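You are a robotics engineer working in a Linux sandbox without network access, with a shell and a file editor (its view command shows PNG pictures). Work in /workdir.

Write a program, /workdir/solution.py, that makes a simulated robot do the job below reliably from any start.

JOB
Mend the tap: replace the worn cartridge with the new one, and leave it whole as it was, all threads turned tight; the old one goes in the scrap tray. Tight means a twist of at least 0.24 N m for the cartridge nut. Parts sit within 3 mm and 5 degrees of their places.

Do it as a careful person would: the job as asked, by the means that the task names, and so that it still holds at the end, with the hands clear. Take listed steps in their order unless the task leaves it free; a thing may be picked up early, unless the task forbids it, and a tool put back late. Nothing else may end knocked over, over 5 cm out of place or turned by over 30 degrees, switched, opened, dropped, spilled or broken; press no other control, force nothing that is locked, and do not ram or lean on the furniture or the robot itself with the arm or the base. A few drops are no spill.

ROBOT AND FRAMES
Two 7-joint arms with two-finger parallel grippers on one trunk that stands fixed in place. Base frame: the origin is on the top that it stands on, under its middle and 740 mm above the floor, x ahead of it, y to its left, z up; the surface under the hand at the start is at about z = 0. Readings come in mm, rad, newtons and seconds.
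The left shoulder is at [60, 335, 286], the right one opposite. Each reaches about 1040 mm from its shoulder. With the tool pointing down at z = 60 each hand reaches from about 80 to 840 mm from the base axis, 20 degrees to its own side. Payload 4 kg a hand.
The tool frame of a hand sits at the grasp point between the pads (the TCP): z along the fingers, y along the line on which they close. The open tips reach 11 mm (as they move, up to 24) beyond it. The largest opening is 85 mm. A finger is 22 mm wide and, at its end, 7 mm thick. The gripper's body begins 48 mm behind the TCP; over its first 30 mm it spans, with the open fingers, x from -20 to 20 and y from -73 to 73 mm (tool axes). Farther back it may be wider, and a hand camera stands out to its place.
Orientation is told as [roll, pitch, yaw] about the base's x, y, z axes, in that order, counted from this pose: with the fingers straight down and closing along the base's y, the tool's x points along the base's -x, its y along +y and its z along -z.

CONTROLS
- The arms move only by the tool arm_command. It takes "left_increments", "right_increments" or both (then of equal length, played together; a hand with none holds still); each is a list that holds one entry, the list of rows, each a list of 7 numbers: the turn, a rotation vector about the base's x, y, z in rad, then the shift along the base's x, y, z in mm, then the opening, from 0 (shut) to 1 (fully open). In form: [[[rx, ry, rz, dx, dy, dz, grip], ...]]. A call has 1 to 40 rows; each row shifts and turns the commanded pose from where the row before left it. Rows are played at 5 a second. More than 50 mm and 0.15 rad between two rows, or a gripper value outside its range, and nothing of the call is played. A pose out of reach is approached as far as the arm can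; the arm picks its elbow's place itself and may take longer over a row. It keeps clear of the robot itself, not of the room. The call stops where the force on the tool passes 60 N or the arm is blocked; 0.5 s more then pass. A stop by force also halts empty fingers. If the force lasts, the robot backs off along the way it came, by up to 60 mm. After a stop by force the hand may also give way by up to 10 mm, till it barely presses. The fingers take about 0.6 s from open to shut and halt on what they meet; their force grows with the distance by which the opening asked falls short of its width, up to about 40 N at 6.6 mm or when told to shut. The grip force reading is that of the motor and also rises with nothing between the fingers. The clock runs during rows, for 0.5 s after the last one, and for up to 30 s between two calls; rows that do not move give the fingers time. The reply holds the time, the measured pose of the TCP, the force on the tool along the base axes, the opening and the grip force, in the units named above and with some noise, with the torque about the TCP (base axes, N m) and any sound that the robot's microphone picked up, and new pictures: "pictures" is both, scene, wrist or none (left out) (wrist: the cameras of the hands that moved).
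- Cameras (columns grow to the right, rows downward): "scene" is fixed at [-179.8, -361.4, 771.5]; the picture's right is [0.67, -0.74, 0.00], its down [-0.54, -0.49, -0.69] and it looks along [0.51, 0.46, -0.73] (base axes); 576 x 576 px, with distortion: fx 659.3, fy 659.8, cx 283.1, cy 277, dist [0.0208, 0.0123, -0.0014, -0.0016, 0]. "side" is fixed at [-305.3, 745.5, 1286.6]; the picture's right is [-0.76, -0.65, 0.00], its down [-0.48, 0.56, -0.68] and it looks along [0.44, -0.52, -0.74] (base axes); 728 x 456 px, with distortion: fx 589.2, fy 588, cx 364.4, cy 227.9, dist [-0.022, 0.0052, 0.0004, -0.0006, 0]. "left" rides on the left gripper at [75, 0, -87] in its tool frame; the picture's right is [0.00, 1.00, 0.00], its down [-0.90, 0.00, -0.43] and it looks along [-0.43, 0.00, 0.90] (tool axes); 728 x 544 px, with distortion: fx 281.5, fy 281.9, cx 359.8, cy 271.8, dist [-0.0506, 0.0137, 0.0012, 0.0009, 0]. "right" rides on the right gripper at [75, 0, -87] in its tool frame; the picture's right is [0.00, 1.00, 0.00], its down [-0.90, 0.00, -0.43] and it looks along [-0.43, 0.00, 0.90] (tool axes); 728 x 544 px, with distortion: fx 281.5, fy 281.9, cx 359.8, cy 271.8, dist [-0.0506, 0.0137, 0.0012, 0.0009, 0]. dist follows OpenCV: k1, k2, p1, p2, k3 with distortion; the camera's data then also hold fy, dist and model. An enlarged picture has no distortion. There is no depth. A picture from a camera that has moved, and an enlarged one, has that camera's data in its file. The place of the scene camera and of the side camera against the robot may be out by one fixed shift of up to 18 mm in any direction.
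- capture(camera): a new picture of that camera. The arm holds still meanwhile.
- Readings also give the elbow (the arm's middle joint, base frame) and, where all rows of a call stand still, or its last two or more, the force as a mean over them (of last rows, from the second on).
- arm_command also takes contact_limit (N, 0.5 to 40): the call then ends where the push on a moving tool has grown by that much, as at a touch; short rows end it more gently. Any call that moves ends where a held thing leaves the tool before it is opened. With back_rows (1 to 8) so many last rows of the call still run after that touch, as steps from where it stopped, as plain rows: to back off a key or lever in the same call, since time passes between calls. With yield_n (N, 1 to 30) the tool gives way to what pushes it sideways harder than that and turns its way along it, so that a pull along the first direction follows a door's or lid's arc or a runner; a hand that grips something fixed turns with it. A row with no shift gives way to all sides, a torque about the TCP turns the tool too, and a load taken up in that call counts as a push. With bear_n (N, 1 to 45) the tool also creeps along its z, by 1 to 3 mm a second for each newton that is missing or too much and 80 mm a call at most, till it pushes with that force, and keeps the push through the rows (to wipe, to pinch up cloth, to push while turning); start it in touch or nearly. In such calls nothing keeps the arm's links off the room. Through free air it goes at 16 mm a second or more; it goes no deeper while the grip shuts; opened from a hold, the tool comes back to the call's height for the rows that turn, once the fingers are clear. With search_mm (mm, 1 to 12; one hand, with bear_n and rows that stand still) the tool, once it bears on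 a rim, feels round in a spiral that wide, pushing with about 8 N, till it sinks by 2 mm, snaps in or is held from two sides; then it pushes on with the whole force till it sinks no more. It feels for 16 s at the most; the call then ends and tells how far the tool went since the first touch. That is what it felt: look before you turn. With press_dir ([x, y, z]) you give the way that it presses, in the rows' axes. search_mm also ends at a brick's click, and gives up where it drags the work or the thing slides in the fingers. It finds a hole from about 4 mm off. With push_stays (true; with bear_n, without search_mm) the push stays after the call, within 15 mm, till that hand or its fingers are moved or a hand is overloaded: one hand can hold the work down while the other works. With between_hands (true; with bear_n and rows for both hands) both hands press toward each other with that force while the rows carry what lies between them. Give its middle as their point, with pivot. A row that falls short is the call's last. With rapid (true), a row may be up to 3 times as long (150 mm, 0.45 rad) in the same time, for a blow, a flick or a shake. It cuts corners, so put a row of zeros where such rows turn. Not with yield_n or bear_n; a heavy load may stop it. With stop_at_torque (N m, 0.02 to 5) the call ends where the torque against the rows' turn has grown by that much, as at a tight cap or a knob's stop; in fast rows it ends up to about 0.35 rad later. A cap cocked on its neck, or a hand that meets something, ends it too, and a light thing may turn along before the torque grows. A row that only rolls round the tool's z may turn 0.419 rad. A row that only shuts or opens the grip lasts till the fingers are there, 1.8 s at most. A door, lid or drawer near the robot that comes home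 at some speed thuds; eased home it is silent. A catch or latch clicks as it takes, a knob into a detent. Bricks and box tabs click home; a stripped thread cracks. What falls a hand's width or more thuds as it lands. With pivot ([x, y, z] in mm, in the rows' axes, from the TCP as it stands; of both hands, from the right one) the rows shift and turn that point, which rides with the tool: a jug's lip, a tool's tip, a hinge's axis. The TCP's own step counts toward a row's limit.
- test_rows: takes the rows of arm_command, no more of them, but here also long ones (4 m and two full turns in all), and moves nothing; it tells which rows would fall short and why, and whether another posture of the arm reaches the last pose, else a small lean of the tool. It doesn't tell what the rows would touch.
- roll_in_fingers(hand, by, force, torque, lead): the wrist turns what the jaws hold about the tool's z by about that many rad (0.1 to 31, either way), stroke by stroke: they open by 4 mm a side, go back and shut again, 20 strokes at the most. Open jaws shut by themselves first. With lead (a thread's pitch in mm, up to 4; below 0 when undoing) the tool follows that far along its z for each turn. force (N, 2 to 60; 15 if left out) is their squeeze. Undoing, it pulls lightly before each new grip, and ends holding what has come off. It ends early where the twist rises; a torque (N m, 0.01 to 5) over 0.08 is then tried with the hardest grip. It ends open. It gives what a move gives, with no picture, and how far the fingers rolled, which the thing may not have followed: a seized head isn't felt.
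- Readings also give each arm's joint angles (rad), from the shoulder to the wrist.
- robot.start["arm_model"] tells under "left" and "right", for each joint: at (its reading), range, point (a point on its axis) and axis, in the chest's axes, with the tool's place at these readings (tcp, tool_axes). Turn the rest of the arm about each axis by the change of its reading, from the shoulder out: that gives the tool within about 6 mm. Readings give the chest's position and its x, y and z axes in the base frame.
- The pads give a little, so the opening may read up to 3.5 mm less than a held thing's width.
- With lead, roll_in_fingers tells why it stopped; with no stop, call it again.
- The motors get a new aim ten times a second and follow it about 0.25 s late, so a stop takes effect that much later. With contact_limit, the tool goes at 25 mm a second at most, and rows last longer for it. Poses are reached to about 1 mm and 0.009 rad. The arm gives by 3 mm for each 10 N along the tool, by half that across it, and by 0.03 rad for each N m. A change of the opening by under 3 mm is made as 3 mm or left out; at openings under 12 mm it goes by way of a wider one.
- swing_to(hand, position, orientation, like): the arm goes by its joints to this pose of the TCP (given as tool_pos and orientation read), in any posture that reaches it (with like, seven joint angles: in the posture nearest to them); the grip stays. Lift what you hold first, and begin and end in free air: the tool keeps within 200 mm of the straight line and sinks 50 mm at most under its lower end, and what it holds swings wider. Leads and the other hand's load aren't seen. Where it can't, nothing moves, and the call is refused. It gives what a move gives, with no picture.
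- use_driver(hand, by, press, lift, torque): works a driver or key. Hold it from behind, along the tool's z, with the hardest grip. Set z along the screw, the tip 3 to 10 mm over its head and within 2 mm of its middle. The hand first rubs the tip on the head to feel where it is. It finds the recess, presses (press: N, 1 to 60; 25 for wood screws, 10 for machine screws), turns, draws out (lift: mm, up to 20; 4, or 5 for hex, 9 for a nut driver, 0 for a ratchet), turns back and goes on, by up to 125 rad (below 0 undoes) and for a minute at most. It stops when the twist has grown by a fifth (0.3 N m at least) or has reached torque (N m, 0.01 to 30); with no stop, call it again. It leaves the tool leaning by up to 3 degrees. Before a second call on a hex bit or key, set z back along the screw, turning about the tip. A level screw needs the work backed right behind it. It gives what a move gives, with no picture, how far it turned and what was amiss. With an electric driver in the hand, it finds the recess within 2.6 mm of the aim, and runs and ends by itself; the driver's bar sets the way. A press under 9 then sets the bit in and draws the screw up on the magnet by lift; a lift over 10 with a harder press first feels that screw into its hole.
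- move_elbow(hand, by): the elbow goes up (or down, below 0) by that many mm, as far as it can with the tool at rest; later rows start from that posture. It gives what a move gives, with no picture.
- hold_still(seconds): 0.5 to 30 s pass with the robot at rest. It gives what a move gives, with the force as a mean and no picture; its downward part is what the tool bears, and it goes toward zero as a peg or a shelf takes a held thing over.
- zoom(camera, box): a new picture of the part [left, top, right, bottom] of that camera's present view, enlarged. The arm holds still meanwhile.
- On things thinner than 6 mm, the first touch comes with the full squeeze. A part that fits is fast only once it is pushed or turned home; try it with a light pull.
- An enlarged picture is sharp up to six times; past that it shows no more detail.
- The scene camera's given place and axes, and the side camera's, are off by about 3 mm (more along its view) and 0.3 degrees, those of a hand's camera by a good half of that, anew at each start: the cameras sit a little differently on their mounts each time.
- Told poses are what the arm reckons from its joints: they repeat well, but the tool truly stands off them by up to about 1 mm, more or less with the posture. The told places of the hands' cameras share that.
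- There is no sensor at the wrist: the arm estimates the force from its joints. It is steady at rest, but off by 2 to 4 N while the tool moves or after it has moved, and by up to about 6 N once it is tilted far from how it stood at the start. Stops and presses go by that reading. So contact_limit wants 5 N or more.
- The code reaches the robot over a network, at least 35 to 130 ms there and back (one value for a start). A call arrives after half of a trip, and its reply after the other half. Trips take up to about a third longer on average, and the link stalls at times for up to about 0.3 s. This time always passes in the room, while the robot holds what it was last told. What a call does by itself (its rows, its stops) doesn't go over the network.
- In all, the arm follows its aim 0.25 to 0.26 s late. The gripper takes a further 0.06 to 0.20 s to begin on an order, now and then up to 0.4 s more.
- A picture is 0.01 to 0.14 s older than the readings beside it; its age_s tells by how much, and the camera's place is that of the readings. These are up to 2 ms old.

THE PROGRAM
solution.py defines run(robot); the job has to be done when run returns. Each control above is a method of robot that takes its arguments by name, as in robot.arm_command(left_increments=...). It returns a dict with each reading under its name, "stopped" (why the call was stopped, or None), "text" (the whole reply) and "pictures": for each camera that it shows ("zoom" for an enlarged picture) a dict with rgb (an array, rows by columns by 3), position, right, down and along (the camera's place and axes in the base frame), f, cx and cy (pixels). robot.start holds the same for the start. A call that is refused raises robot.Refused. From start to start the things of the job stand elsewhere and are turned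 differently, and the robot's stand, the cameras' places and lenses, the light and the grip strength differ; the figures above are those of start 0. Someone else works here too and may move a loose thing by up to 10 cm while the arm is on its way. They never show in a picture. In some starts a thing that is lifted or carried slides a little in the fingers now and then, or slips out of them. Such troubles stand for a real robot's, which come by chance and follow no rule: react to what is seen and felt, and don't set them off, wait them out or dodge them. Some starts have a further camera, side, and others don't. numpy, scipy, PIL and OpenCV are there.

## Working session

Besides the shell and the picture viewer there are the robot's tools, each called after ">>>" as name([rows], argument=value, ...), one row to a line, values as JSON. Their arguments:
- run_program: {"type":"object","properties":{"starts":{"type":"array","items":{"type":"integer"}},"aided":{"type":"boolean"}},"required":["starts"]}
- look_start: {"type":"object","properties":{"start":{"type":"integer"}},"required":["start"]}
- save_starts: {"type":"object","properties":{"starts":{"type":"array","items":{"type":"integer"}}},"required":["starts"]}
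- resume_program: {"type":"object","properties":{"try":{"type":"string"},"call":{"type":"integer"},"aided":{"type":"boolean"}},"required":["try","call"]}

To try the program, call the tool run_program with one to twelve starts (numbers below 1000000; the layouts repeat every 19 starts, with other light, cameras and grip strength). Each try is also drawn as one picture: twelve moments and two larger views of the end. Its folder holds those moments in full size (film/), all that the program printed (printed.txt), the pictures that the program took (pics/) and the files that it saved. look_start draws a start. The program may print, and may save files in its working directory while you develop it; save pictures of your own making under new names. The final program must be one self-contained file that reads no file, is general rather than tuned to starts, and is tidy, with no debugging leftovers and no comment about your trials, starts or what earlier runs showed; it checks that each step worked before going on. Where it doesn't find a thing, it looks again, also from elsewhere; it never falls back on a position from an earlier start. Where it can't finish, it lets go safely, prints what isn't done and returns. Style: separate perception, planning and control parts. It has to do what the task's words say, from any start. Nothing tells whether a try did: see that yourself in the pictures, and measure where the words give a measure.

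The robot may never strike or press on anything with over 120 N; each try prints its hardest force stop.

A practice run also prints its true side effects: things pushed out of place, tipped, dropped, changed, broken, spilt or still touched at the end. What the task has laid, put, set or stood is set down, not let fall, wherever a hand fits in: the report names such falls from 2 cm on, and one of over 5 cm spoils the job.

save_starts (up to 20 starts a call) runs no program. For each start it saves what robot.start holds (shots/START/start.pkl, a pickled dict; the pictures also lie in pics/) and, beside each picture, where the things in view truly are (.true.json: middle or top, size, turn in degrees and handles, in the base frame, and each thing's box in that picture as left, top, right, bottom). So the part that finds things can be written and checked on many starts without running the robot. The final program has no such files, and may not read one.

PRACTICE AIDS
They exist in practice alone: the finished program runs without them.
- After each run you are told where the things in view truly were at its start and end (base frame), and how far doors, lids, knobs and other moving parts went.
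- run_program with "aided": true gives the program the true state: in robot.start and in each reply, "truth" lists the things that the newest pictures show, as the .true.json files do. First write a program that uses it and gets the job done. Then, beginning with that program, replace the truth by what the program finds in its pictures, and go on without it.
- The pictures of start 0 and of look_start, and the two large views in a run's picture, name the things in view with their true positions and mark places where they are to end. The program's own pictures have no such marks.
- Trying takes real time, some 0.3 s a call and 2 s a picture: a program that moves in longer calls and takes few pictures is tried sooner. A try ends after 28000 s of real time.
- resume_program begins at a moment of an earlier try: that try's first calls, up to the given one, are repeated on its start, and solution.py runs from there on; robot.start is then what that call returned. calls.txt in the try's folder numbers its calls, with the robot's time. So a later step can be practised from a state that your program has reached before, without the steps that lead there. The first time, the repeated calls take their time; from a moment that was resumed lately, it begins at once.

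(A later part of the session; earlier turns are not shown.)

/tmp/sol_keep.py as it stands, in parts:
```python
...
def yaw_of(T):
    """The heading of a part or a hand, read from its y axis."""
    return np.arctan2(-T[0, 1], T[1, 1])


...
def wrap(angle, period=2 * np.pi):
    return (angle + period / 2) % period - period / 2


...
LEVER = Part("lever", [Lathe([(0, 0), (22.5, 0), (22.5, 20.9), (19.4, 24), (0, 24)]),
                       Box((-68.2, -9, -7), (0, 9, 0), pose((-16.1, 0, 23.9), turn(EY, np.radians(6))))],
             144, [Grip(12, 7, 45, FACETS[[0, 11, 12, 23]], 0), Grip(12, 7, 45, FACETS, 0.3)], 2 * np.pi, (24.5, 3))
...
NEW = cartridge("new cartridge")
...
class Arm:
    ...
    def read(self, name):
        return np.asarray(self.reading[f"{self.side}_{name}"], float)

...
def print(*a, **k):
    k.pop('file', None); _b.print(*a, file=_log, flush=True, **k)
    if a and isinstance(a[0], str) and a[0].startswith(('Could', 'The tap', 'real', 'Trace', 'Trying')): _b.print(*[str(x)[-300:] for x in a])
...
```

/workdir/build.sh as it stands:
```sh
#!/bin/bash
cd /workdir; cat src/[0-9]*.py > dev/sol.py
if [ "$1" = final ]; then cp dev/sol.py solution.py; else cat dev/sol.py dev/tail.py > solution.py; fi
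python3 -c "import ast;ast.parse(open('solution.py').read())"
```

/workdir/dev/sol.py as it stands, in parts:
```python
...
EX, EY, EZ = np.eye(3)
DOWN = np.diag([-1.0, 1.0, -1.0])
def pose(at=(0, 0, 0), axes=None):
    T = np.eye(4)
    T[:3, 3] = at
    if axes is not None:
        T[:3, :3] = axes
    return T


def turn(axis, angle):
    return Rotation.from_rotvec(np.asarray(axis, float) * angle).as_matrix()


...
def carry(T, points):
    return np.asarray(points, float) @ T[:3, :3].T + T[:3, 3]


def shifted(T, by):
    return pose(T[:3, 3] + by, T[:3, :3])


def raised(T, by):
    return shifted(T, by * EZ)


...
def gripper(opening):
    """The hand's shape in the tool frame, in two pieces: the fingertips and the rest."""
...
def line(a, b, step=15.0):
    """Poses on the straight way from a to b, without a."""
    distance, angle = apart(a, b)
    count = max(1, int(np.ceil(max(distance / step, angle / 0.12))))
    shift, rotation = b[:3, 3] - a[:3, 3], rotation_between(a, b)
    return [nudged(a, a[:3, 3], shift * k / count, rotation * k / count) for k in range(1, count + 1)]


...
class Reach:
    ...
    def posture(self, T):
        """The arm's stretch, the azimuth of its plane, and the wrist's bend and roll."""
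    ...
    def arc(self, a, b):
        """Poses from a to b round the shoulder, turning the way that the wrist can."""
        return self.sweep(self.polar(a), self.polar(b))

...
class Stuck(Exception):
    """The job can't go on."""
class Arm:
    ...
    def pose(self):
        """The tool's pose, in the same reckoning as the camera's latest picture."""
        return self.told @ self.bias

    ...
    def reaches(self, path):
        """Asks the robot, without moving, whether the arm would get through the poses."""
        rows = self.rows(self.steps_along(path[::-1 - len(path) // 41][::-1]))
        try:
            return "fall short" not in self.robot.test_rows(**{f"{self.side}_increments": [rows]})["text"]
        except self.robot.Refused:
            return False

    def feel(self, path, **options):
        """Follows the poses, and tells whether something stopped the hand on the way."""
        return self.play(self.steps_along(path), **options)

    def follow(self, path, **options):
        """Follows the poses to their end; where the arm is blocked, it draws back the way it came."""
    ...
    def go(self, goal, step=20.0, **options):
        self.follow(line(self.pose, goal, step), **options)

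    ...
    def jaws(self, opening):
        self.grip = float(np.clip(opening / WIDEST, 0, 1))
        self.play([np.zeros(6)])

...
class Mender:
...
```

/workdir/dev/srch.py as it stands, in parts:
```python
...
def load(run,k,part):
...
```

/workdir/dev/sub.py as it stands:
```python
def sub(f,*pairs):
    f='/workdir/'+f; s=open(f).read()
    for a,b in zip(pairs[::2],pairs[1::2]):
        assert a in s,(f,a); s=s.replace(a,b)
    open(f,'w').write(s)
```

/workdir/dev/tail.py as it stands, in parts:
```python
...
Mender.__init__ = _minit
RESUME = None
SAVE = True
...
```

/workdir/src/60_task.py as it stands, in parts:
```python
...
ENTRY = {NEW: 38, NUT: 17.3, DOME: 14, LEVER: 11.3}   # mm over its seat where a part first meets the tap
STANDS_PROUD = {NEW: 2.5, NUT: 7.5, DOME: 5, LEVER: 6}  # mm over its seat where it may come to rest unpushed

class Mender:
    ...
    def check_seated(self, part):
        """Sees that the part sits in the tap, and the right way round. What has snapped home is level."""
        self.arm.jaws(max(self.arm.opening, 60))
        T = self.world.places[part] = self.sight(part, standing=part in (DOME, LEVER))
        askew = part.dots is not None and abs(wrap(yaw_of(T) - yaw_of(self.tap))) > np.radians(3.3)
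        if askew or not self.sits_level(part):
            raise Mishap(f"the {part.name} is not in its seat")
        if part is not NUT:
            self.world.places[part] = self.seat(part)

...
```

```bash
cd /workdir; python3 - <<'EOF'
import sys,re; sys.path.insert(0,'dev')
from sub import sub
sub('src/60_task.py',
'''        askew = part.dots is not None and abs(wrap(yaw_of(T) - yaw_of(self.tap))) > np.radians(3.3)
''','''        askew = abs(wrap(yaw_of(T) - yaw_of(self.tap))) > np.radians(MOST_SKEW.get(part, 180))
''',
'''STANDS_PROUD = ''','''MOST_SKEW = {NEW: 6.5, LEVER: 3.3}   # degrees; the cartridge's pegs keep it nearer than its dots can show
STANDS_PROUD = ''')
EOF
./build.sh; du -sh runs/036_start59/* | sort -h | tail -5; rm -rf runs/028* runs/033* runs/034* runs/037*
```

```text
34M	runs/036_start59/state4.pkl
34M	runs/036_start59/state5.pkl
34M	runs/036_start59/state6.pkl
34M	runs/036_start59/state7.pkl
34M	runs/036_start59/state8.pkl
```

>>> run_program(starts=[66,67,68,69,70,71,72])

```text
start 66: the program ran to its end; ended at 500 s after 336 calls; force stops 0; side effects: none; picture: runs/038_start66/film.png
truly, at the start (base frame, mm): new cartridge middle [217.0, -106.0, 34.0], turned -130.0 degrees; dome cover middle [320.0, -80.0, 134.0], turned -90.0 degrees; tap lever middle [289.0, -80.0, 160.0], turned -90.0 degrees; scrap top [69.0, -157.0, 4.0], turned -101.0 degrees; leaflet middle [632.0, 102.0, 133.0], turned -99.0 degrees
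truly, at the end (base frame, mm): new cartridge middle [320.0, -80.0, 121.0], turned -87.0 degrees; cartridge nut middle [320.0, -80.0, 130.0], turned -112.0 degrees; dome cover middle [320.0, -80.0, 134.0], turned -90.0 degrees; tap lever middle [289.0, -80.0, 160.0], turned -89.0 degrees; worn cartridge middle [70.0, -157.0, 38.0], turned -147.0 degrees; scrap top [69.0, -157.0, 4.0], turned -101.0 degrees; scrap tray middle [69.0, -157.0, 15.0], turned -101.0 degrees; leaflet middle [632.0, 102.0, 133.0], turned -99.0 degrees
The tap is mended.
real 896s cpu 34s calls 245 mem 455 MB

start 67: the program ran to its end; ended at 593 s after 394 calls; force stops 0; side effects: none; picture: runs/038_start67/film.png
truly, at the start (base frame, mm): new cartridge middle [347.0, 77.0, 34.0], turned -86.0 degrees; dome cover middle [320.0, 220.0, 134.0], turned -90.0 degrees; tap lever middle [289.0, 220.0, 160.0], turned -90.0 degrees; scrap top [44.0, 169.0, 4.0], turned -79.0 degrees; leaflet middle [606.0, 405.0, 133.0], turned -100.0 degrees
truly, at the end (base frame, mm): new cartridge middle [320.0, 220.0, 121.0], turned -91.0 degrees; cartridge nut middle [320.0, 220.0, 130.0], turned -55.0 degrees; dome cover middle [320.0, 220.0, 134.0], turned -82.0 degrees; tap lever middle [289.0, 220.0, 160.0], turned -89.0 degrees; worn cartridge middle [49.0, 141.0, 38.0], turned -169.0 degrees; scrap top [44.0, 169.0, 4.0], turned -79.0 degrees; leaflet middle [606.0, 405.0, 133.0], turned -100.0 degrees; scrap tray middle [44.0, 169.0, 15.0], turned -79.0 degrees
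Trying again: the cartridge nut has slipped out of the fingers.
Trying again: the cartridge nut has slipped out of the fingers.
The tap is mended.
real 1061s cpu 49s calls 280 mem 452 MB

start 68: the program ran to its end; ended at 488 s after 318 calls; force stops 0; side effects: none; picture: runs/038_start68/film.png
truly, at the start (base frame, mm): new cartridge middle [290.0, -115.0, 34.0], turned -21.0 degrees; dome cover middle [270.0, 70.0, 134.0], turned -90.0 degrees; tap lever middle [239.0, 70.0, 160.0], turned -90.0 degrees; scrap top [39.0, -166.0, 4.0], turned -113.0 degrees; pine offcut middle [610.0, -290.0, 10.0], turned -91.0 degrees; leaflet middle [514.0, 272.0, 133.0], turned -80.0 degrees
truly, at the end (base frame, mm): new cartridge middle [270.0, 70.0, 121.0], turned -87.0 degrees; dome cover middle [270.0, 70.0, 134.0], turned -91.0 degrees; tap lever middle [239.0, 70.0, 160.0], turned -91.0 degrees; worn cartridge middle [39.0, -166.0, 38.0], turned -20.0 degrees; scrap top [39.0, -166.0, 4.0], turned -113.0 degrees; leaflet middle [514.0, 272.0, 133.0], turned -80.0 degrees; scrap tray middle [39.0, -166.0, 15.0], turned -113.0 degrees
The tap is mended.
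real 892s cpu 35s calls 232 mem 456 MB

start 69: the program ran to its end; ended at 582 s after 361 calls; force stops 0; side effects: none; picture: runs/038_start69/film.png
truly, at the start (base frame, mm): new cartridge middle [262.0, 59.0, 34.0], turned 15.0 degrees; dome cover middle [270.0, 270.0, 134.0], turned -90.0 degrees; tap lever middle [239.0, 270.0, 160.0], turned -90.0 degrees; scrap top [2.0, 151.0, 4.0], turned -55.0 degrees; leaflet middle [557.0, 454.0, 133.0], turned -105.0 degrees; pine offcut middle [610.0, -90.0, 10.0], turned -91.0 degrees
truly, at the end (base frame, mm): new cartridge middle [270.0, 270.0, 121.0], turned -89.0 degrees; dome cover middle [270.0, 270.0, 134.0], turned -92.0 degrees; tap lever middle [239.0, 270.0, 160.0], turned -90.0 degrees; worn cartridge middle [2.0, 152.0, 38.0], turned -55.0 degrees; scrap top [2.0, 151.0, 4.0], turned -55.0 degrees; leaflet middle [557.0, 454.0, 133.0], turned -105.0 degrees; scrap tray middle [2.0, 151.0, 15.0], turned -55.0 degrees
Trying again: the lever is not where it was.
The tap is mended.
real 1020s cpu 58s calls 253 mem 453 MB

start 70: the program ran to its end; ended at 496 s after 330 calls; force stops 0; side effects: none; picture: runs/038_start70/film.png
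truly, at the start (base frame, mm): new cartridge middle [448.0, -128.0, 34.0], turned 133.0 degrees; dome cover middle [320.0, 120.0, 134.0], turned -90.0 degrees; tap lever middle [289.0, 120.0, 160.0], turned -90.0 degrees; scrap top [171.0, -95.0, 4.0], turned -68.0 degrees; leaflet middle [578.0, 324.0, 133.0], turned -81.0 degrees; scrap tray middle [171.0, -95.0, 15.0], turned -68.0 degrees
truly, at the end (base frame, mm): new cartridge middle [320.0, 119.0, 121.0], turned -90.0 degrees; cartridge nut middle [320.0, 120.0, 130.0], turned -111.0 degrees; dome cover middle [320.0, 120.0, 134.0], turned -90.0 degrees; tap lever middle [289.0, 121.0, 160.0], turned -92.0 degrees; worn cartridge middle [171.0, -96.0, 38.0], turned -110.0 degrees; scrap top [171.0, -95.0, 4.0], turned -68.0 degrees; leaflet middle [578.0, 324.0, 133.0], turned -81.0 degrees; scrap tray middle [171.0, -95.0, 15.0], turned -68.0 degrees
The tap is mended.
real 922s cpu 34s calls 243 mem 457 MB

start 71: the program ran to its end; ended at 1032 s after 1168 calls; force stops 0; side effects: none; picture: runs/038_start71/film.png
truly, at the start (base frame, mm): new cartridge middle [465.0, -266.0, 34.0], turned 57.0 degrees; dome cover middle [354.0, -184.0, 134.0], turned -45.0 degrees; tap lever middle [331.0, -206.0, 160.0], turned -45.0 degrees; scrap top [241.0, -477.0, 4.0], turned -41.0 degrees; leaflet middle [413.0, 130.0, 133.0], turned -49.0 degrees; scrap tray middle [241.0, -477.0, 15.0], turned -41.0 degrees
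truly, at the end (base frame, mm): new cartridge middle [354.0, -184.0, 121.0], turned -42.0 degrees; dome cover middle [354.0, -184.0, 134.0], turned -134.0 degrees; tap lever middle [442.0, -570.0, 12.0], turned 110.0 degrees; worn cartridge middle [261.0, -497.0, 38.0], turned -175.0 degrees; scrap top [241.0, -477.0, 4.0], turned -41.0 degrees; scrap tray middle [241.0, -477.0, 15.0], turned -41.0 degrees; leaflet middle [413.0, 130.0, 133.0], turned -49.0 degrees; pine offcut middle [848.0, -198.0, 10.0], turned -46.0 degrees
Trying again: the lever has slipped out of the fingers.
Trying again: the fingers met something on their way round the dome cover.
Trying again: the lever was not found.
Trying again: the lever has slipped out of the fingers.
Trying again: the lever was not found.
Trying again: the lever was not found.
Trying again: the lever was not found.
Trying again: the lever was not found.
Trying again: the lever was not found.
Trying again: the lever was not found.
Trying again: the lever was not found.
Could not push on the lever: it did not work in 10 tries.
real 2182s cpu 267s calls 338 mem 476 MB

start 72: the program ran to its end; ended at 472 s after 322 calls; force stops 0; side effects: none; picture: runs/038_start72/film.png
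truly, at the start (base frame, mm): new cartridge middle [230.0, -42.0, 34.0], turned 134.0 degrees; dome cover middle [320.0, 120.0, 134.0], turned -90.0 degrees; tap lever middle [289.0, 120.0, 160.0], turned -90.0 degrees; scrap top [112.0, -113.0, 4.0], turned -75.0 degrees; leaflet middle [581.0, 312.0, 133.0], turned -93.0 degrees
truly, at the end (base frame, mm): new cartridge middle [320.0, 120.0, 121.0], turned -88.0 degrees; cartridge nut middle [320.0, 120.0, 130.0], turned -113.0 degrees; dome cover middle [320.0, 120.0, 134.0], turned -90.0 degrees; tap lever middle [289.0, 121.0, 160.0], turned -91.0 degrees; worn cartridge middle [112.0, -114.0, 38.0], turned -116.0 degrees; scrap top [112.0, -113.0, 4.0], turned -75.0 degrees; leaflet middle [581.0, 312.0, 133.0], turned -93.0 degrees; scrap tray middle [112.0, -113.0, 15.0], turned -75.0 degrees
The tap is mended.
real 870s cpu 33s calls 237 mem 455 MB
```

```bash
cd /workdir; grep -n "Trying\|== step\|anyhow\|grasp\|travel failed" runs/038_start71/log.txt | cut -c1-200 | head -70; grep -n -B12 -A4 "met something" runs/038_start71/log.txt | cut -c1-200
```

```text
20:  #1 anyhow NEW (465.29 -266.37 -0.29|y147.4 t0.1) s=0.64  [1.0s]
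22:== step 0 done (find the tap, the tray and the new cartridge) call 43 t=56
24:  grasp ('LEVER', ('w45 p0 c0.0', '(353.72 -184.32 170.79|y-142.8 t0.0)')) [0.1s]
35:Trying again: the lever has slipped out of the fingers.
42:  #3 anyhow LEVER (377.63 -180.86 199.12|y-2.2 t161.8) s=0.27  [99.2s]
49:  #4 anyhow LEVER (143.32 -151.51 24.70|y101.2 t177.1) s=0.67  [26.7s]
50:== step 1 done (take off the lever) call 84 t=159
52:  grasp ('DOME', ('w48 p0 c0.0', '(353.72 -184.32 150.56|y-142.8 t0.0)')) [0.6s]
75:== step 2 done (take off the dome cover) call 106 t=216
77:  grasp ('NUT', ('w34 p0 c0.0', '(353.72 -184.32 151.37|y-135.3 t0.0)')) [0.2s]
145:== step 3 done (unscrew the nut) call 173 t=342
146:  grasp ('WORN', ('w24 p0 c0.0', '(353.72 -184.32 151.95|y-142.8 t0.0)')) [2.1s]
170:== step 4 done (put the worn cartridge in the scrap tray) call 198 t=378
171:  grasp ('NEW', ('w24 p0 c0.0', '(465.29 -266.37 64.95|y-145.1 t0.0)')) [0.3s]
194:== step 5 done (put in the new cartridge) call 221 t=412
195:  grasp ('NUT', ('w34 p0 c0.0', '(594.17 -524.69 29.37|y150.5 t0.0)')) [0.2s]
220:  grasp ('NUT', ('w34 p0 c0.0', '(353.50 -184.12 154.31|y-75.1 t0.2)')) [0.2s]
267:== step 6 done (screw the nut tight) call 293 t=543
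268:  grasp ('DOME', ('w48 p0 c0.0', '(454.40 -444.45 25.36|y172.5 t0.0)')) [0.5s]
274:Trying again: the fingers met something on their way round the dome cover.
284:  #32 anyhow DOME (430.17 -475.29 19.32|y71.9 t88.6) s=0.11  [2.3s]
296:  #33 anyhow DOME (423.98 -488.39 0.26|y90.5 t0.4) s=0.71  [0.6s]
297:  grasp ('DOME', ('w48 p0 c0.0', '(423.98 -488.39 25.36|y-157.0 t0.0)')) [0.5s]
328:== step 7 done (push on the dome cover) call 369 t=671
329:  grasp ('LEVER', None) [0.0s]
331:  grasp ('LEVER', ('w45 p135 c0.0', '(142.65 -141.01 26.19|y-86.3 t137.9)')) [0.5s]
342:  travel failed (143.05 -140.98 85.27|y-86.4 t139.6) -> (502.15 -551.93 63.46|y-82.9 t121.0) routes 4 right hand would fall short: row 9, 10, 11, 12, 13, 14, 15, 16, 17, 18, 19, 20, 21, 22, 23, 24
360:  #43 anyhow LEVER (548.84 -548.35 37.35|y-46.4 t156.1) s=0.24  [21.8s]
366:  travel failed (355.60 -186.14 330.01|y-15.3 t0.1) -> (545.72 -568.32 145.00|y16.6 t0.0) routes 4 right hand would fall short: row 26 (row 26: joint 1 at its end (1 is at the shoulder); short by 
367:  travel failed (355.60 -186.14 330.01|y-15.3 t0.1) -> (545.72 -568.32 145.00|y154.1 t0.0) routes 4 right hand would fall short: row 32 (row 32: joint 1 at its end (1 is at the shoulder); short by
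374:  #44 anyhow LEVER (567.99 -597.40 26.79|y-149.8 t91.9) s=0.21  [21.4s]
379:  travel failed (-59.52 191.29 379.89|y168.6 t0.1) -> (508.88 -639.41 380.00|y-99.8 t0.0) routes 0 every row is in reach [0.2s]
380:  travel failed (-59.52 191.29 379.89|y168.6 t0.1) -> (-4.96 -42.35 380.00|y-76.9 t0.0) routes 0 every row is in reach [0.5s]
381:  travel failed (-59.52 191.29 379.89|y168.6 t0.1) -> (603.20 -334.50 380.00|y-65.4 t0.0) routes 0 every row is in reach [0.2s]
382:Trying again: the lever was not found.
386:  travel failed (-59.42 191.39 380.89|y168.7 t0.1) -> (533.72 -524.32 145.00|y20.5 t0.0) routes 0 every row is in reach [0.2s]
387:  travel failed (-59.42 191.39 380.89|y168.7 t0.1) -> (533.72 -524.32 145.00|y158.0 t0.0) routes 0 every row is in reach [0.2s]
388:  travel failed (-59.42 191.39 380.89|y168.7 t0.1) -> (533.72 -524.32 145.00|y-87.4 t0.0) routes 0 every row is in reach [0.2s]
396:  #45 anyhow LEVER (544.33 -559.37 24.43|y-49.2 t176.1) s=0.60  [21.9s]
397:  grasp ('LEVER', None) [0.0s]
399:  grasp ('LEVER', ('w45 p135 c0.4', '(545.01 -569.84 27.75|y93.3 t136.5)')) [1.0s]
411:Trying again: the lever has slipped out of the fingers.
415:  travel failed (571.35 -504.06 103.39|y37.8 t121.3) -> (356.90 -185.52 329.49|y69.4 t0.3) routes 4 right hand would fall short: row 2, 3, 4, 5, 6, 7, 8 (row 2: joint 6 at its end (1 is at the sho
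416:  travel failed (571.35 -504.06 103.39|y37.8 t121.3) -> (356.90 -185.77 330.45|y-152.8 t0.0) routes 4 right hand would fall short: row 2, 3, 4, 5, 6, 7, 8 (row 2: joint 6 at its end (1 is at the s
417:  travel failed (571.35 -504.06 103.39|y37.8 t121.3) -> (356.02 -185.27 329.92|y-15.5 t0.0) routes 4 right hand would fall short: row 2, 3, 4, 5, 6, 7, 8, 9, 10 (row 2: joint 6 at its end (1 is at
418:  travel failed (571.35 -504.06 103.39|y37.8 t121.3) -> (357.53 -185.29 329.36|y138.4 t0.2) routes 4 right hand would fall short: row 2, 3, 4, 5, 6, 7, 8 (row 2: joint 6 at its end (1 is at the sh
419:  travel failed (571.35 -504.06 103.39|y37.8 t121.3) -> (356.46 -184.59 330.63|y-84.2 t0.0) routes 4 right hand would fall short: row 1, 2, 3, 4, 5, 6, 7, 8 (row 1: joint 6 at its end (1 is at the
420:  travel failed (571.35 -504.06 103.39|y37.8 t121.3) -> (-59.49 191.38 380.00|y168.5 t0.0) routes 0 right hand would fall short: row 1, 2, 3, 4, 5, 6, 7, 8 (row 1: joint 6 at its end (1 is at the 
421:  travel failed (571.35 -504.06 103.39|y37.8 t121.3) -> (508.88 -639.41 380.00|y31.0 t0.0) routes 4 right hand would fall short: row 2, 3, 4, 5, 6, 7, 8, 9, 10 (row 2: joint 6 at its end (1 is at 
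422:  travel failed (571.35 -504.06 103.39|y37.8 t121.3) -> (215.39 56.96 380.00|y134.2 t0.0) routes 4 right hand would fall short: row 2, 3, 4, 5, 6, 7, 8, 9, 10 (row 2: joint 6 at its end (1 is at t
423:  travel failed (571.35 -504.06 103.39|y37.8 t121.3) -> (310.80 -503.89 380.00|y-99.8 t0.0) routes 4 right hand would fall short: row 1, 2, 3, 4, 5, 6, 7, 8, 9, 10 (row 1: joint 6 at its end (1 is
424:Trying again: the lever was not found.
428:  travel failed (574.44 -501.46 106.30|y38.2 t121.6) -> (356.90 -185.52 329.49|y69.4 t0.3) routes 4 right hand would fall short: row 2, 3, 4, 5, 6, 7, 8 (row 2: joint 6 at its end (1 is at the sho
429:  travel failed (574.44 -501.46 106.30|y38.2 t121.6) -> (356.90 -185.77 330.45|y-152.8 t0.0) routes 4 right hand would fall short: row 2, 3, 4, 5, 6, 7, 8 (row 2: joint 6 at its end (1 is at the s
430:  travel failed (574.44 -501.46 106.30|y38.2 t121.6) -> (356.02 -185.27 329.92|y-15.5 t0.0) routes 4 right hand would fall short: row 2, 3, 4, 5, 6, 7, 8, 9, 10 (row 2: joint 6 at its end (1 is at
431:  travel failed (574.44 -501.46 106.30|y38.2 t121.6) -> (357.53 -185.29 329.36|y138.4 t0.2) routes 4 right hand would fall short: row 2, 3, 4, 5, 6, 7, 8 (row 2: joint 6 at its end (1 is at the sh
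432:  travel failed (574.44 -501.46 106.30|y38.2 t121.6) -> (356.46 -184.59 330.63|y-84.2 t0.0) routes 4 right hand would fall short: row 1, 2, 3, 4, 5, 6, 7, 8 (row 1: joint 6 at its end (1 is at the
433:  travel failed (574.44 -501.46 106.30|y38.2 t121.6) -> (-59.49 191.38 380.00|y-76.9 t0.0) routes 0 right hand would fall short: row 1, 2, 3, 4, 5, 6, 7, 8 (row 1: joint 6 at its end (1 is at the 
434:  travel failed (574.44 -501.46 106.30|y38.2 t121.6) -> (409.84 -571.65 380.00|y-99.8 t0.0) routes 4 right hand would fall short: row 1, 2, 3, 4, 5, 6, 7, 8, 9, 10 (row 1: joint 6 at its end (1 is
435:  travel failed (574.44 -501.46 106.30|y38.2 t121.6) -> (579.08 -494.08 380.00|y48.2 t0.0) routes 4 right hand would fall short: row 2, 3, 4, 5, 6, 7, 8, 9, 10 (row 2: joint 6 at its end (1 is at 
436:  travel failed (574.44 -501.46 106.30|y38.2 t121.6) -> (84.42 -35.25 380.00|y-94.1 t0.0) routes 4 right hand would fall short: row 2, 3, 4, 5, 6, 7, 8, 9, 10, 11, 12, 13 (row 2: joint 6 at its en
437:Trying again: the lever was not found.
441:  travel failed (576.74 -499.45 109.20|y38.7 t122.0) -> (356.90 -185.52 329.49|y69.4 t0.3) routes 4 right hand would fall short: row 2, 3, 4, 5, 6, 7, 8 (row 2: joint 6 at its end (1 is at the sho
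442:  travel failed (576.74 -499.45 109.20|y38.7 t122.0) -> (356.90 -185.77 330.45|y-152.8 t0.0) routes 4 right hand would fall short: row 2, 3, 4, 5, 6, 7, 8 (row 2: joint 6 at its end (1 is at the s
443:  travel failed (576.74 -499.45 109.20|y38.7 t122.0) -> (356.02 -185.27 329.92|y-15.5 t0.0) routes 4 right hand would fall short: row 2, 3, 4, 5, 6, 7, 8, 9, 10 (row 2: joint 6 at its end (1 is at
444:  travel failed (576.74 -499.45 109.20|y38.7 t122.0) -> (357.53 -185.29 329.36|y138.4 t0.2) routes 4 right hand would fall short: row 2, 3, 4, 5, 6, 7, 8 (row 2: joint 6 at its end (1 is at the sh
445:  travel failed (576.74 -499.45 109.20|y38.7 t122.0) -> (356.46 -184.59 330.63|y-84.2 t0.0) routes 4 right hand would fall short: row 1, 2, 3, 4, 5, 6, 7, 8 (row 1: joint 6 at its end (1 is at the
446:  travel failed (576.74 -499.45 109.20|y38.7 t122.0) -> (579.08 -494.08 380.00|y-82.6 t0.0) routes 4 right hand would fall short: row 1, 2, 3, 4, 5, 6, 7, 8, 9, 10, 11, 12 (row 1: joint 6 at its e
447:  travel failed (576.74 -499.45 109.20|y38.7 t122.0) -> (92.91 84.45 380.00|y151.4 t0.0) routes 4 right hand would fall short: row 2, 3, 4, 5, 6, 7, 8, 9, 10 (row 2: joint 6 at its end (1 is at th
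448:  travel failed (576.74 -499.45 109.20|y38.7 t122.0) -> (310.80 -503.89 380.00|y145.6 t0.0) routes 4 right hand would fall short: row 2, 3, 4, 5, 6, 7, 8, 9, 10 (row 2: joint 6 at its end (1 is at
262-    t538 r arm_ {} (354.27 -184.88 152.43|y-38.5 t0.3) w49.9 F[ 2.1 -0.1 -0.6] q[-2.31 -0.32 -2.57  2.1  -0.25  0.79  2.36]  
263-    t540 r arm_ {} (354.27 -184.88 152.43|y-38.6 t0.3) w33.9 F[ 1.9 -0.5 -0.7] q[-2.31 -0.32 -2.57  2.1  -0.25  0.79  2.36]  
264-    t541 r arm_ {'stop_at_torque': 0.5} (354.27 -184.88 152.33|y-40.0 t0.3) w33.9 F[1.6 1.1 0.1] q[-2.3  -0.32 -2.56  2.1  -0.25  0.79  2.34] stopped in row 3 (right hand): the torque grew by the 
265-    t542 r arm_ {} (354.27 -184.88 152.33|y-39.4 t0.3) w49.9 F[ 1.5  1.2 -0.1] q[-2.3  -0.32 -2.56  2.1  -0.25  0.79  2.35]  
266-    t543 r arm_ {} (354.17 -185.49 212.73|y-39.5 t0.3) w49.9 F[ 1.2 -0.9 -1.9] q[-2.22 -0.21 -2.5   2.   -0.16  0.99  2.25]  
267-== step 6 done (screw the nut tight) call 293 t=543
268-  grasp ('DOME', ('w48 p0 c0.0', '(454.40 -444.45 25.36|y172.5 t0.0)')) [0.5s]
269-    t550 r arm_ {} (454.30 -444.37 84.53|y172.7 t0.2) w49.9 F[ 0.8 -0.4 -1.9] q[-2.82 -0.78 -2.12  1.92 -0.83  0.94  0.98]  
270-    t550 r arm_ {} (454.30 -444.47 84.33|y172.7 t0.1) w64.0 F[ 0.9 -0.4 -2. ] q[-2.82 -0.78 -2.12  1.92 -0.83  0.94  0.99]  
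271-  #31 standing DOME (454.49 -444.58 -0.00|y0.1 t0.0) s=0.76  [0.1s]
272-    t552 r arm_ {} (454.35 -444.48 57.60|y172.7 t0.0) w64.0 F[ 4.2  1.6 -1.6] q[-2.85 -0.82 -2.17  1.94 -0.9   0.89  1.03]  
273-    t554 r arm_ {'contact_limit': 9} (454.45 -444.68 36.80|y172.2 t0.2) w64.0 F[0.8 0.9 2.1] q[-2.86 -0.86 -2.19  1.95 -0.95  0.86  1.06] stopped in row 7 (right hand): the force on the tool chang
274:Trying again: the fingers met something on their way round the dome cover.
275-    t555 r arm_ {} (454.55 -443.88 35.70|y172.2 t0.2) w72.3 F[ 0.2  0.3 -1.3] q[-2.86 -0.87 -2.2   1.95 -0.95  0.85  1.06]  
276-    t556 r arm_ {} (455.05 -443.58 96.30|y172.2 t0.2) w72.0 F[ 1.5 -2.   0.5] q[-2.79 -0.77 -2.08  1.91 -0.82  0.98  0.96]  
277-    t558 r arm_ {} (455.05 -443.58 96.20|y172.2 t0.2) w85.0 F[ 1.4 -2.1  0.6] q[-2.79 -0.77 -2.08  1.91 -0.82  0.98  0.96]  
278-    t559 r move {'by': 300} (455.05 -443.68 96.30|y172.2 t0.2) w85.0 F[ 1.   0.3 -1.4] q[-3.04 -0.6  -2.51  1.92 -0.49  0.78  0.66]  ['right hand out of reach, approached as far as the arm can: ro
```

View /workdir/runs/038_start71/film.png

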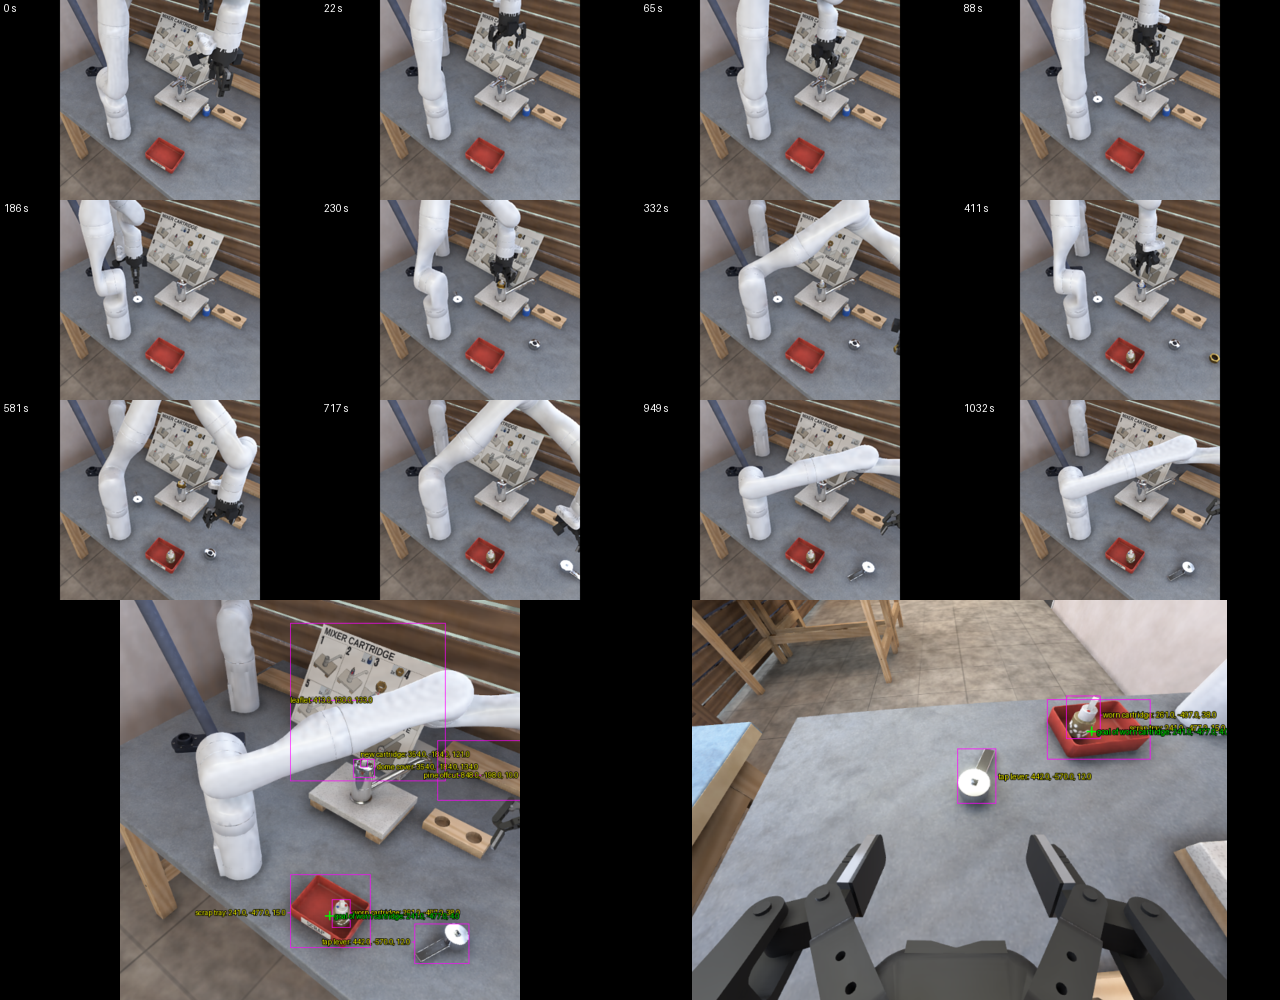

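```bash
cd /workdir; awk '/^    t[0-9]+ r /{match($0,/q\[[^]]*\]/); print NR, $1, $3, substr($0,index($0,"("),40), substr($0,RSTART,RLENGTH)}' runs/038_start71/log.txt | sed -n '24,62p'; sed -n 329,360p runs/038_start71/log.txt | cut -c1-190; python3 - <<'EOF'
import pickle
s=pickle.load(open('/workdir/shots/0/start.pkl','rb'))
print(s['arm_model']['right']['range'])
EOF
echo; for f in runs/03*/log.txt; do python3 - "$f" <<'EOF'
import sys,re,numpy as np
L=open(sys.argv[1]).read(); L=L[L.find('== step 0'):]
q=np.array([re.sub(r'(\d)-',r'\1 -',x).split() for x in re.findall(r' q\[(.*?)\]',L)],float)
if len(q) and np.abs(q[:,2]).max()>1.6: print(sys.argv[1],'q3max %.2f'%np.abs(q[:,2]).max(),'share>1.6: %.2f'%(np.abs(q[:,2])>1.6).mean(),'q1max %.2f'%np.abs(q[:,0]).max())
EOF
done
```

```text
33 t72 arm_ (353.21 -184.72 170.99|y-142.4 t0.3) w44 q[ 0.36  0.24 -0.11  2.09  0.03  0.81  0.17]
34 t75 arm_ (352.70 -185.01 229.39|y-142.4 t0.1) w10 q[ 0.35  0.14 -0.12  1.98  0.02  1.02  0.17]
36 t76 arm_ (352.80 -184.91 229.19|y-142.4 t0.1) w30 q[ 0.35  0.14 -0.12  1.98  0.02  1.02  0.17]
37 t77 arm_ (352.70 -184.71 260.49|y-142.4 t0.1) w30 q[ 0.35  0.1  -0.12  1.91  0.02  1.12  0.18]
38 t78 arm_ (352.70 -184.71 260.19|y-142.4 t0.1) w85 q[ 0.35  0.1  -0.12  1.91  0.02  1.12  0.18]
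39 t83 arm_ (354.40 -185.14 289.79|y69.9 t0.0) w85.0 q[ 0.46  0.08  0.01  1.84  0.    1.22 -2.38]
40 t88 arm_ (352.55 -184.55 289.06|y-152.6 t0.1) w85 q[ 0.33  0.08 -0.14  1.84  0.01  1.23  0.01]
41 t92 arm_ (353.59 -184.72 290.31|y-38.1 t0.3) w85. q[ 0.2   0.09 -0.27  1.83  0.02  1.23  2.  ]
43 t130 arm_ (356.79 -184.75 328.69|y69.5 t0.5) w85.0 q[ 0.36  0.06 -0.09  1.73 -0.    1.35 -2.38]
44 t135 arm_ (357.55 -185.17 331.01|y-152.9 t0.3) w85 q[ 0.27  0.06 -0.19  1.72  0.01  1.35  0.01]
45 t140 arm_ (355.02 -184.79 329.62|y-15.5 t0.5) w85. q[ 0.17  0.06 -0.3   1.73  0.02  1.35  2.4 ]
46 t150 arm_ (143.32 -148.15 144.87|y109.0 t0.1) w85. q[-0.84 -0.18 -1.75  2.45 -0.28  0.68 -1.93]
47 t154 arm_ (143.78 -148.60 144.85|y-113.5 t0.1) w85 q[-1.19 -0.08 -2.18  2.45 -0.1   0.65  0.26]
48 t159 arm_ (143.08 -148.26 145.00|y1.5 t0.1) w85.0  q[-1.38 -0.06 -2.37  2.45 -0.07  0.65  2.23]
53 t191 arm_ (354.31 -184.44 210.23|y-142.9 t0.0) w85 q[-1.84 -0.34 -2.    1.99 -0.35  1.03  0.66]
54 t192 arm_ (354.21 -184.34 210.23|y-142.9 t0.0) w64 q[-1.84 -0.34 -2.    1.99 -0.35  1.03  0.66]
56 t193 arm_ (353.58 -184.84 183.21|y-142.7 t0.0) w64 q[-1.9  -0.38 -2.03  2.05 -0.42  0.96  0.73]
57 t195 arm_ (353.78 -183.44 149.80|y-142.6 t0.2) w64 q[-1.97 -0.44 -2.11  2.1  -0.5   0.87  0.81]
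58 t196 arm_ (353.68 -184.44 150.61|y-142.7 t0.3) w64 q[-1.97 -0.44 -2.11  2.09 -0.5   0.88  0.8 ]
59 t198 arm_ (353.58 -184.14 150.70|y-142.8 t0.3) w47 q[-1.97 -0.44 -2.11  2.09 -0.5   0.88  0.8 ]
60 t200 arm_ (353.68 -184.24 210.90|y-143.0 t0.3) w47 q[-1.85 -0.33 -2.01  1.99 -0.35  1.04  0.65]
63 t203 move (353.35 -184.94 210.60|y-143.0 t0.3) w47 q[-2.25 -0.21 -2.54  2.   -0.14  0.98  0.42]
64 t207 arm_ (453.87 -443.91 85.80|y172.4 t0.5) w47.7 q[-2.91 -0.7  -2.29  1.91 -0.69  0.86  0.85]
66 t210 arm_ (454.88 -443.98 38.16|y172.4 t0.5) w47.7 q[-2.93 -0.81 -2.32  1.94 -0.84  0.78  0.97]
68 t211 arm_ (454.46 -444.34 38.08|y172.4 t1.0) w47.7 q[-2.93 -0.81 -2.32  1.94 -0.83  0.8   0.96]
69 t212 arm_ (453.16 -444.55 36.77|y172.4 t1.1) w47.7 q[-2.94 -0.81 -2.32  1.94 -0.83  0.8   0.97]
70 t214 arm_ (454.26 -445.04 25.88|y172.4 t0.9) w47.7 q[-2.92 -0.85 -2.29  1.94 -0.9   0.8   1.02]
72 t215 arm_ (454.16 -444.65 25.78|y172.5 t1.0) w64.3 q[-2.92 -0.85 -2.29  1.94 -0.9   0.8   1.02]
73 t216 arm_ (455.96 -444.94 85.08|y172.5 t0.9) w64.3 q[-2.85 -0.76 -2.17  1.9  -0.78  0.93  0.93]
78 t218 move (455.35 -444.57 83.29|y172.3 t1.0) w64.3 q[-3.06 -0.63 -2.53  1.91 -0.5   0.77  0.67]
79 t222 arm_ (353.04 -183.82 211.29|y-135.0 t0.1) w64 q[-2.14 -0.22 -2.42  2.   -0.17  0.98  0.59]
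80 t223 arm_ (354.14 -184.32 210.99|y-135.0 t0.1) w50 q[-2.15 -0.22 -2.42  2.   -0.17  0.98  0.59]
82 t225 arm_ (353.50 -184.44 183.78|y-135.3 t0.0) w50 q[-2.17 -0.27 -2.42  2.05 -0.23  0.9   0.65]
83 t227 arm_ (352.80 -184.34 151.38|y-135.3 t0.0) w50 q[-2.21 -0.33 -2.47  2.11 -0.29  0.8   0.71]
84 t227 arm_ (353.80 -184.24 151.78|y-135.3 t0.0) w50 q[-2.22 -0.33 -2.46  2.1  -0.29  0.8   0.71]
85 t228 arm_ (353.80 -184.24 151.78|y-135.3 t0.0) w50 q[-2.22 -0.33 -2.46  2.1  -0.29  0.8   0.71]
86 t229 arm_ (353.60 -184.04 151.88|y-135.3 t0.0) w33 q[-2.22 -0.33 -2.47  2.1  -0.29  0.8   0.72]
87 t230 arm_ (354.10 -184.34 150.88|y-135.3 t0.0) w49 q[-2.22 -0.34 -2.47  2.1  -0.3   0.79  0.72]
88 t233 arm_ (353.65 -184.01 151.28|y104.1 t0.0) w49. q[-1.86 -0.53 -1.91  2.1  -0.63  0.95 -1.03]
  grasp ('LEVER', None) [0.0s]
  parking (95, [(454, -444, 0.5), (494, -484, 0.8), (454, -524, 0.9)]) [0.0s]
  grasp ('LEVER', ('w45 p135 c0.0', '(142.65 -141.01 26.19|y-86.3 t137.9)')) [0.5s]
    t676 r arm_ {} (140.32 -100.37 69.99|y-86.4 t137.8) w60.2 F[1.7 0.5 0.4] q[-1.45 -0.85 -2.64  1.87 -0.1   1.19  0.49]  
    t677 r arm_ {} (140.22 -100.37 70.29|y-86.4 t137.8) w60.2 F[1.6 0.5 0.4] q[-1.45 -0.85 -2.64  1.87 -0.1   1.19  0.49]  
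  #39 near LEVER (143.42 -151.38 26.26|y100.9 t175.4) s=0.65  [0.1s]
    t678 r arm_ {} (141.84 -119.59 49.71|y-86.4 t139.5) w60.2 F[ 0.4  0.5 -0.2] q[-1.48 -0.86 -2.67  1.96 -0.11  1.07  0.51]  
    t680 r arm_ {'contact_limit': 9} (142.13 -141.00 26.62|y-86.4 t139.8) w60.2 F[1.4 1.4 1.3] q[-1.48 -0.89 -2.67  2.03 -0.13  0.95  0.52]  
    t681 r arm_ {} (143.15 -140.39 25.71|y-87.0 t139.5) w60.2 F[ 2.5  1.2 -1.3] q[-1.49 -0.9  -2.67  2.02 -0.13  0.96  0.53]  
    t682 r arm_ {} (142.34 -141.20 25.81|y-86.5 t139.8) w60.2 F[ 1.7 -0.1 -0.2] q[-1.48 -0.9  -2.67  2.03 -0.13  0.95  0.53]  
    t683 r arm_ {} (142.44 -141.10 25.81|y-86.5 t139.6) w44.5 F[ 2.4 -0.2 -1.4] q[-1.48 -0.9  -2.67  2.03 -0.13  0.95  0.53]  
    t686 r arm_ {} (142.64 -141.10 85.71|y-86.5 t139.8) w44.5 F[ 0.8  1.5 -2. ] q[-1.45 -0.75 -2.62  2.02 -0.07  1.1   0.52]  
  #40 held LEVER (143.81 -151.92 85.45|y100.8 t175.9) s=0.68 moved [-0.41  0.06  0.71] [ 0.05 -0.46  0.19] [0.2s]
  travel failed (143.05 -140.98 85.27|y-86.4 t139.6) -> (502.15 -551.93 63.46|y-82.9 t121.0) routes 4 right hand would fall short: row 9, 10, 11, 12, 13, 14, 15, 16, 17, 18, 19, 20, 21, 22, 
    t699 r arm_ {} (559.77 -461.04 63.41|y67.2 t121.0) w44.5 F[1.1 1.2 0.2] q[-2.5  -1.6  -1.68  1.14 -0.51  1.42 -1.62]  
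  #41 held LEVER (559.20 -463.00 53.25|y-114.4 t76.2) s=0.64 moved [ 0.33  0.04 -0.18] [0.04 0.34 0.04] [0.3s]
    t702 r arm_ {'contact_limit': 12} (540.44 -508.43 43.72|y67.1 t121.6) w44.5 F[-0.6  2.2  1.1] q[-2.53 -1.62 -1.72  1.26 -0.53  1.28 -1.57]  
  #42 held LEVER (539.66 -509.99 33.01|y-114.4 t76.6) s=0.60 moved [0.03 0.04 0.02] [ 0.02 -0.01 -0.08] [0.2s]
    t703 r arm_ {} (539.68 -509.70 44.36|y67.1 t121.1) w44.5 F[0.1 2.9 0.7] q[-2.53 -1.62 -1.72  1.26 -0.53  1.27 -1.58]  
    t704 r arm_ {} (540.08 -508.60 43.76|y67.2 t121.2) w44.5 F[-0.3  2.7  0.3] q[-2.53 -1.62 -1.72  1.26 -0.53  1.28 -1.58]  
    t706 r arm_ {'contact_limit': 6} (540.47 -509.20 32.46|y67.1 t121.6) w44.5 F[2.  3.8 4.8] q[-2.53 -1.63 -1.73  1.25 -0.54  1.27 -1.58]  
  lower_to 0.19 (539.73 -510.58 21.90|y-114.4 t76.8) [2.5s]
    t707 r arm_ {} (540.78 -509.20 30.46|y66.8 t121.4) w60.8 F[0.9 2.4 2.2] q[-2.54 -1.64 -1.73  1.24 -0.54  1.28 -1.59]  
    t708 r arm_ {} (560.98 -462.30 62.16|y66.8 t121.4) w60.8 F[0.8 1.4 0.3] q[-2.51 -1.59 -1.7   1.13 -0.51  1.43 -1.62]  
    t709 r arm_ {} (560.88 -462.30 62.06|y66.8 t121.4) w85.0 F[0.6 1.5 0.3] q[-2.51 -1.59 -1.7   1.13 -0.51  1.43 -1.62]  
    t712 r move {'by': 300} (560.88 -462.40 62.26|y66.8 t121.4) w85.0 F[1.1 0.7 1.3] q[-2.88 -1.2  -2.88  1.15  0.61  1.43 -2.35]  ['right hand out of reach, approached as far as the arm can
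    t717 r arm_ {} (533.52 -525.12 144.93|y20.4 t0.0) w85.0 F[4.  3.2 0.6] q[-3.05 -0.81 -2.19  1.5  -0.69  1.2  -1.81]  
    t718 r move {'by': 300} (534.32 -523.84 145.01|y20.5 t0.2) w85.0 F[3.9 2.9 0.3] q[-3.05 -0.81 -2.19  1.5  -0.69  1.2  -1.81]  ['right hand out of reach, approached as far as the arm can:
    t723 r arm_ {} (533.43 -524.39 144.81|y157.9 t0.1) w85.0 F[1.4 0.1 1.2] q[-3.06 -0.8  -2.21  1.49 -0.66  1.19  0.57]  
    t724 r move {'by': 300} (533.92 -524.15 145.03|y157.8 t0.2) w85.0 F[1.4 0.1 1.3] q[-3.06 -0.8  -2.21  1.49 -0.66  1.19  0.57]  ['right hand out of reach, approached as far as the arm can
    t728 r arm_ {} (533.55 -524.30 144.43|y-87.2 t0.0) w85.0 F[ 2.1  0.6 -1.1] q[-3.06 -0.8  -2.2   1.5  -0.67  1.19  2.58]  
  #43 anyhow LEVER (548.84 -548.35 37.35|y-46.4 t156.1) s=0.24  [21.8s]
[[-3.05433, 3.05433], [-2.19911, 2.19911], [-3.05433, 3.05433], [0.03491, 2.53073], [-3.05433, 3.05433], [-2.04204, 2.04204], [-3.05433, 3.05433]]

runs/038_start71/log.txt q3max 3.08 share>1.6: 0.76 q1max 3.06
```

```bash
cd /workdir; grep "== step 0" runs/036_start60/log.txt; sed "s|^RESUME = None|RESUME = ('/workdir/runs/036_start60', 0)|" dev/tail.py > /tmp/tail.py; cat dev/sol.py /tmp/tail.py > solution.py; cat >> solution.py <<'EOF'
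def _exp(self, part):
    arm=self.arm; arm.jaws(45)
    at=np.array([520,-560,135.]); az=np.arctan2(*(at-arm.reach.shoulder)[1::-1])
    for sign,leans in ((1,(45,55,65,75)),(-1,(55,65,72,80))):
        for lean in leans:
            # tool points outward, away from the shoulder
            axes=turn(EZ,az)@turn(EY,-np.radians(lean))@turn(EZ,0 if sign>0 else np.pi)@DOWN
            hand=pose(at,axes)
            if abs(arm.reach.posture(hand)[3])>2.6:
                hand=pose(at,turn(EZ,1.0)@axes)
            path=arm.reach.arc(arm.pose,hand)
            if not arm.reaches(path): _b.print(sign,lean,'unreachable',_ctx['test'][:200]); continue
            arm.follow(path)
            low=min(carry(hand,s.skin)[:,2].min() for s in gripper(45))
            arm.feel(line(arm.pose,raised(hand,-low+8),10))
            stop=arm.feel(line(arm.pose,shifted(hand,-EZ*(at[2]-8)),2),contact_limit=7)
            _b.print('cam x up %.2f'%hand[2,0],lean,'model %.1f'%(at[2]-low),'true %.1f'%arm.pose[2,3],(stop or '')[:60],arm.read('wrist_force'),arm.read('moment'),arm.read('joint angles'))
            self.robot.capture(camera='scene')
            arm.go(hand)
    raise Stuck('done')
Mender.put_aside=_exp
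EOF
```

```text
== step 0 done (find the tap, the tray and the new cartridge) call 40 t=51
```

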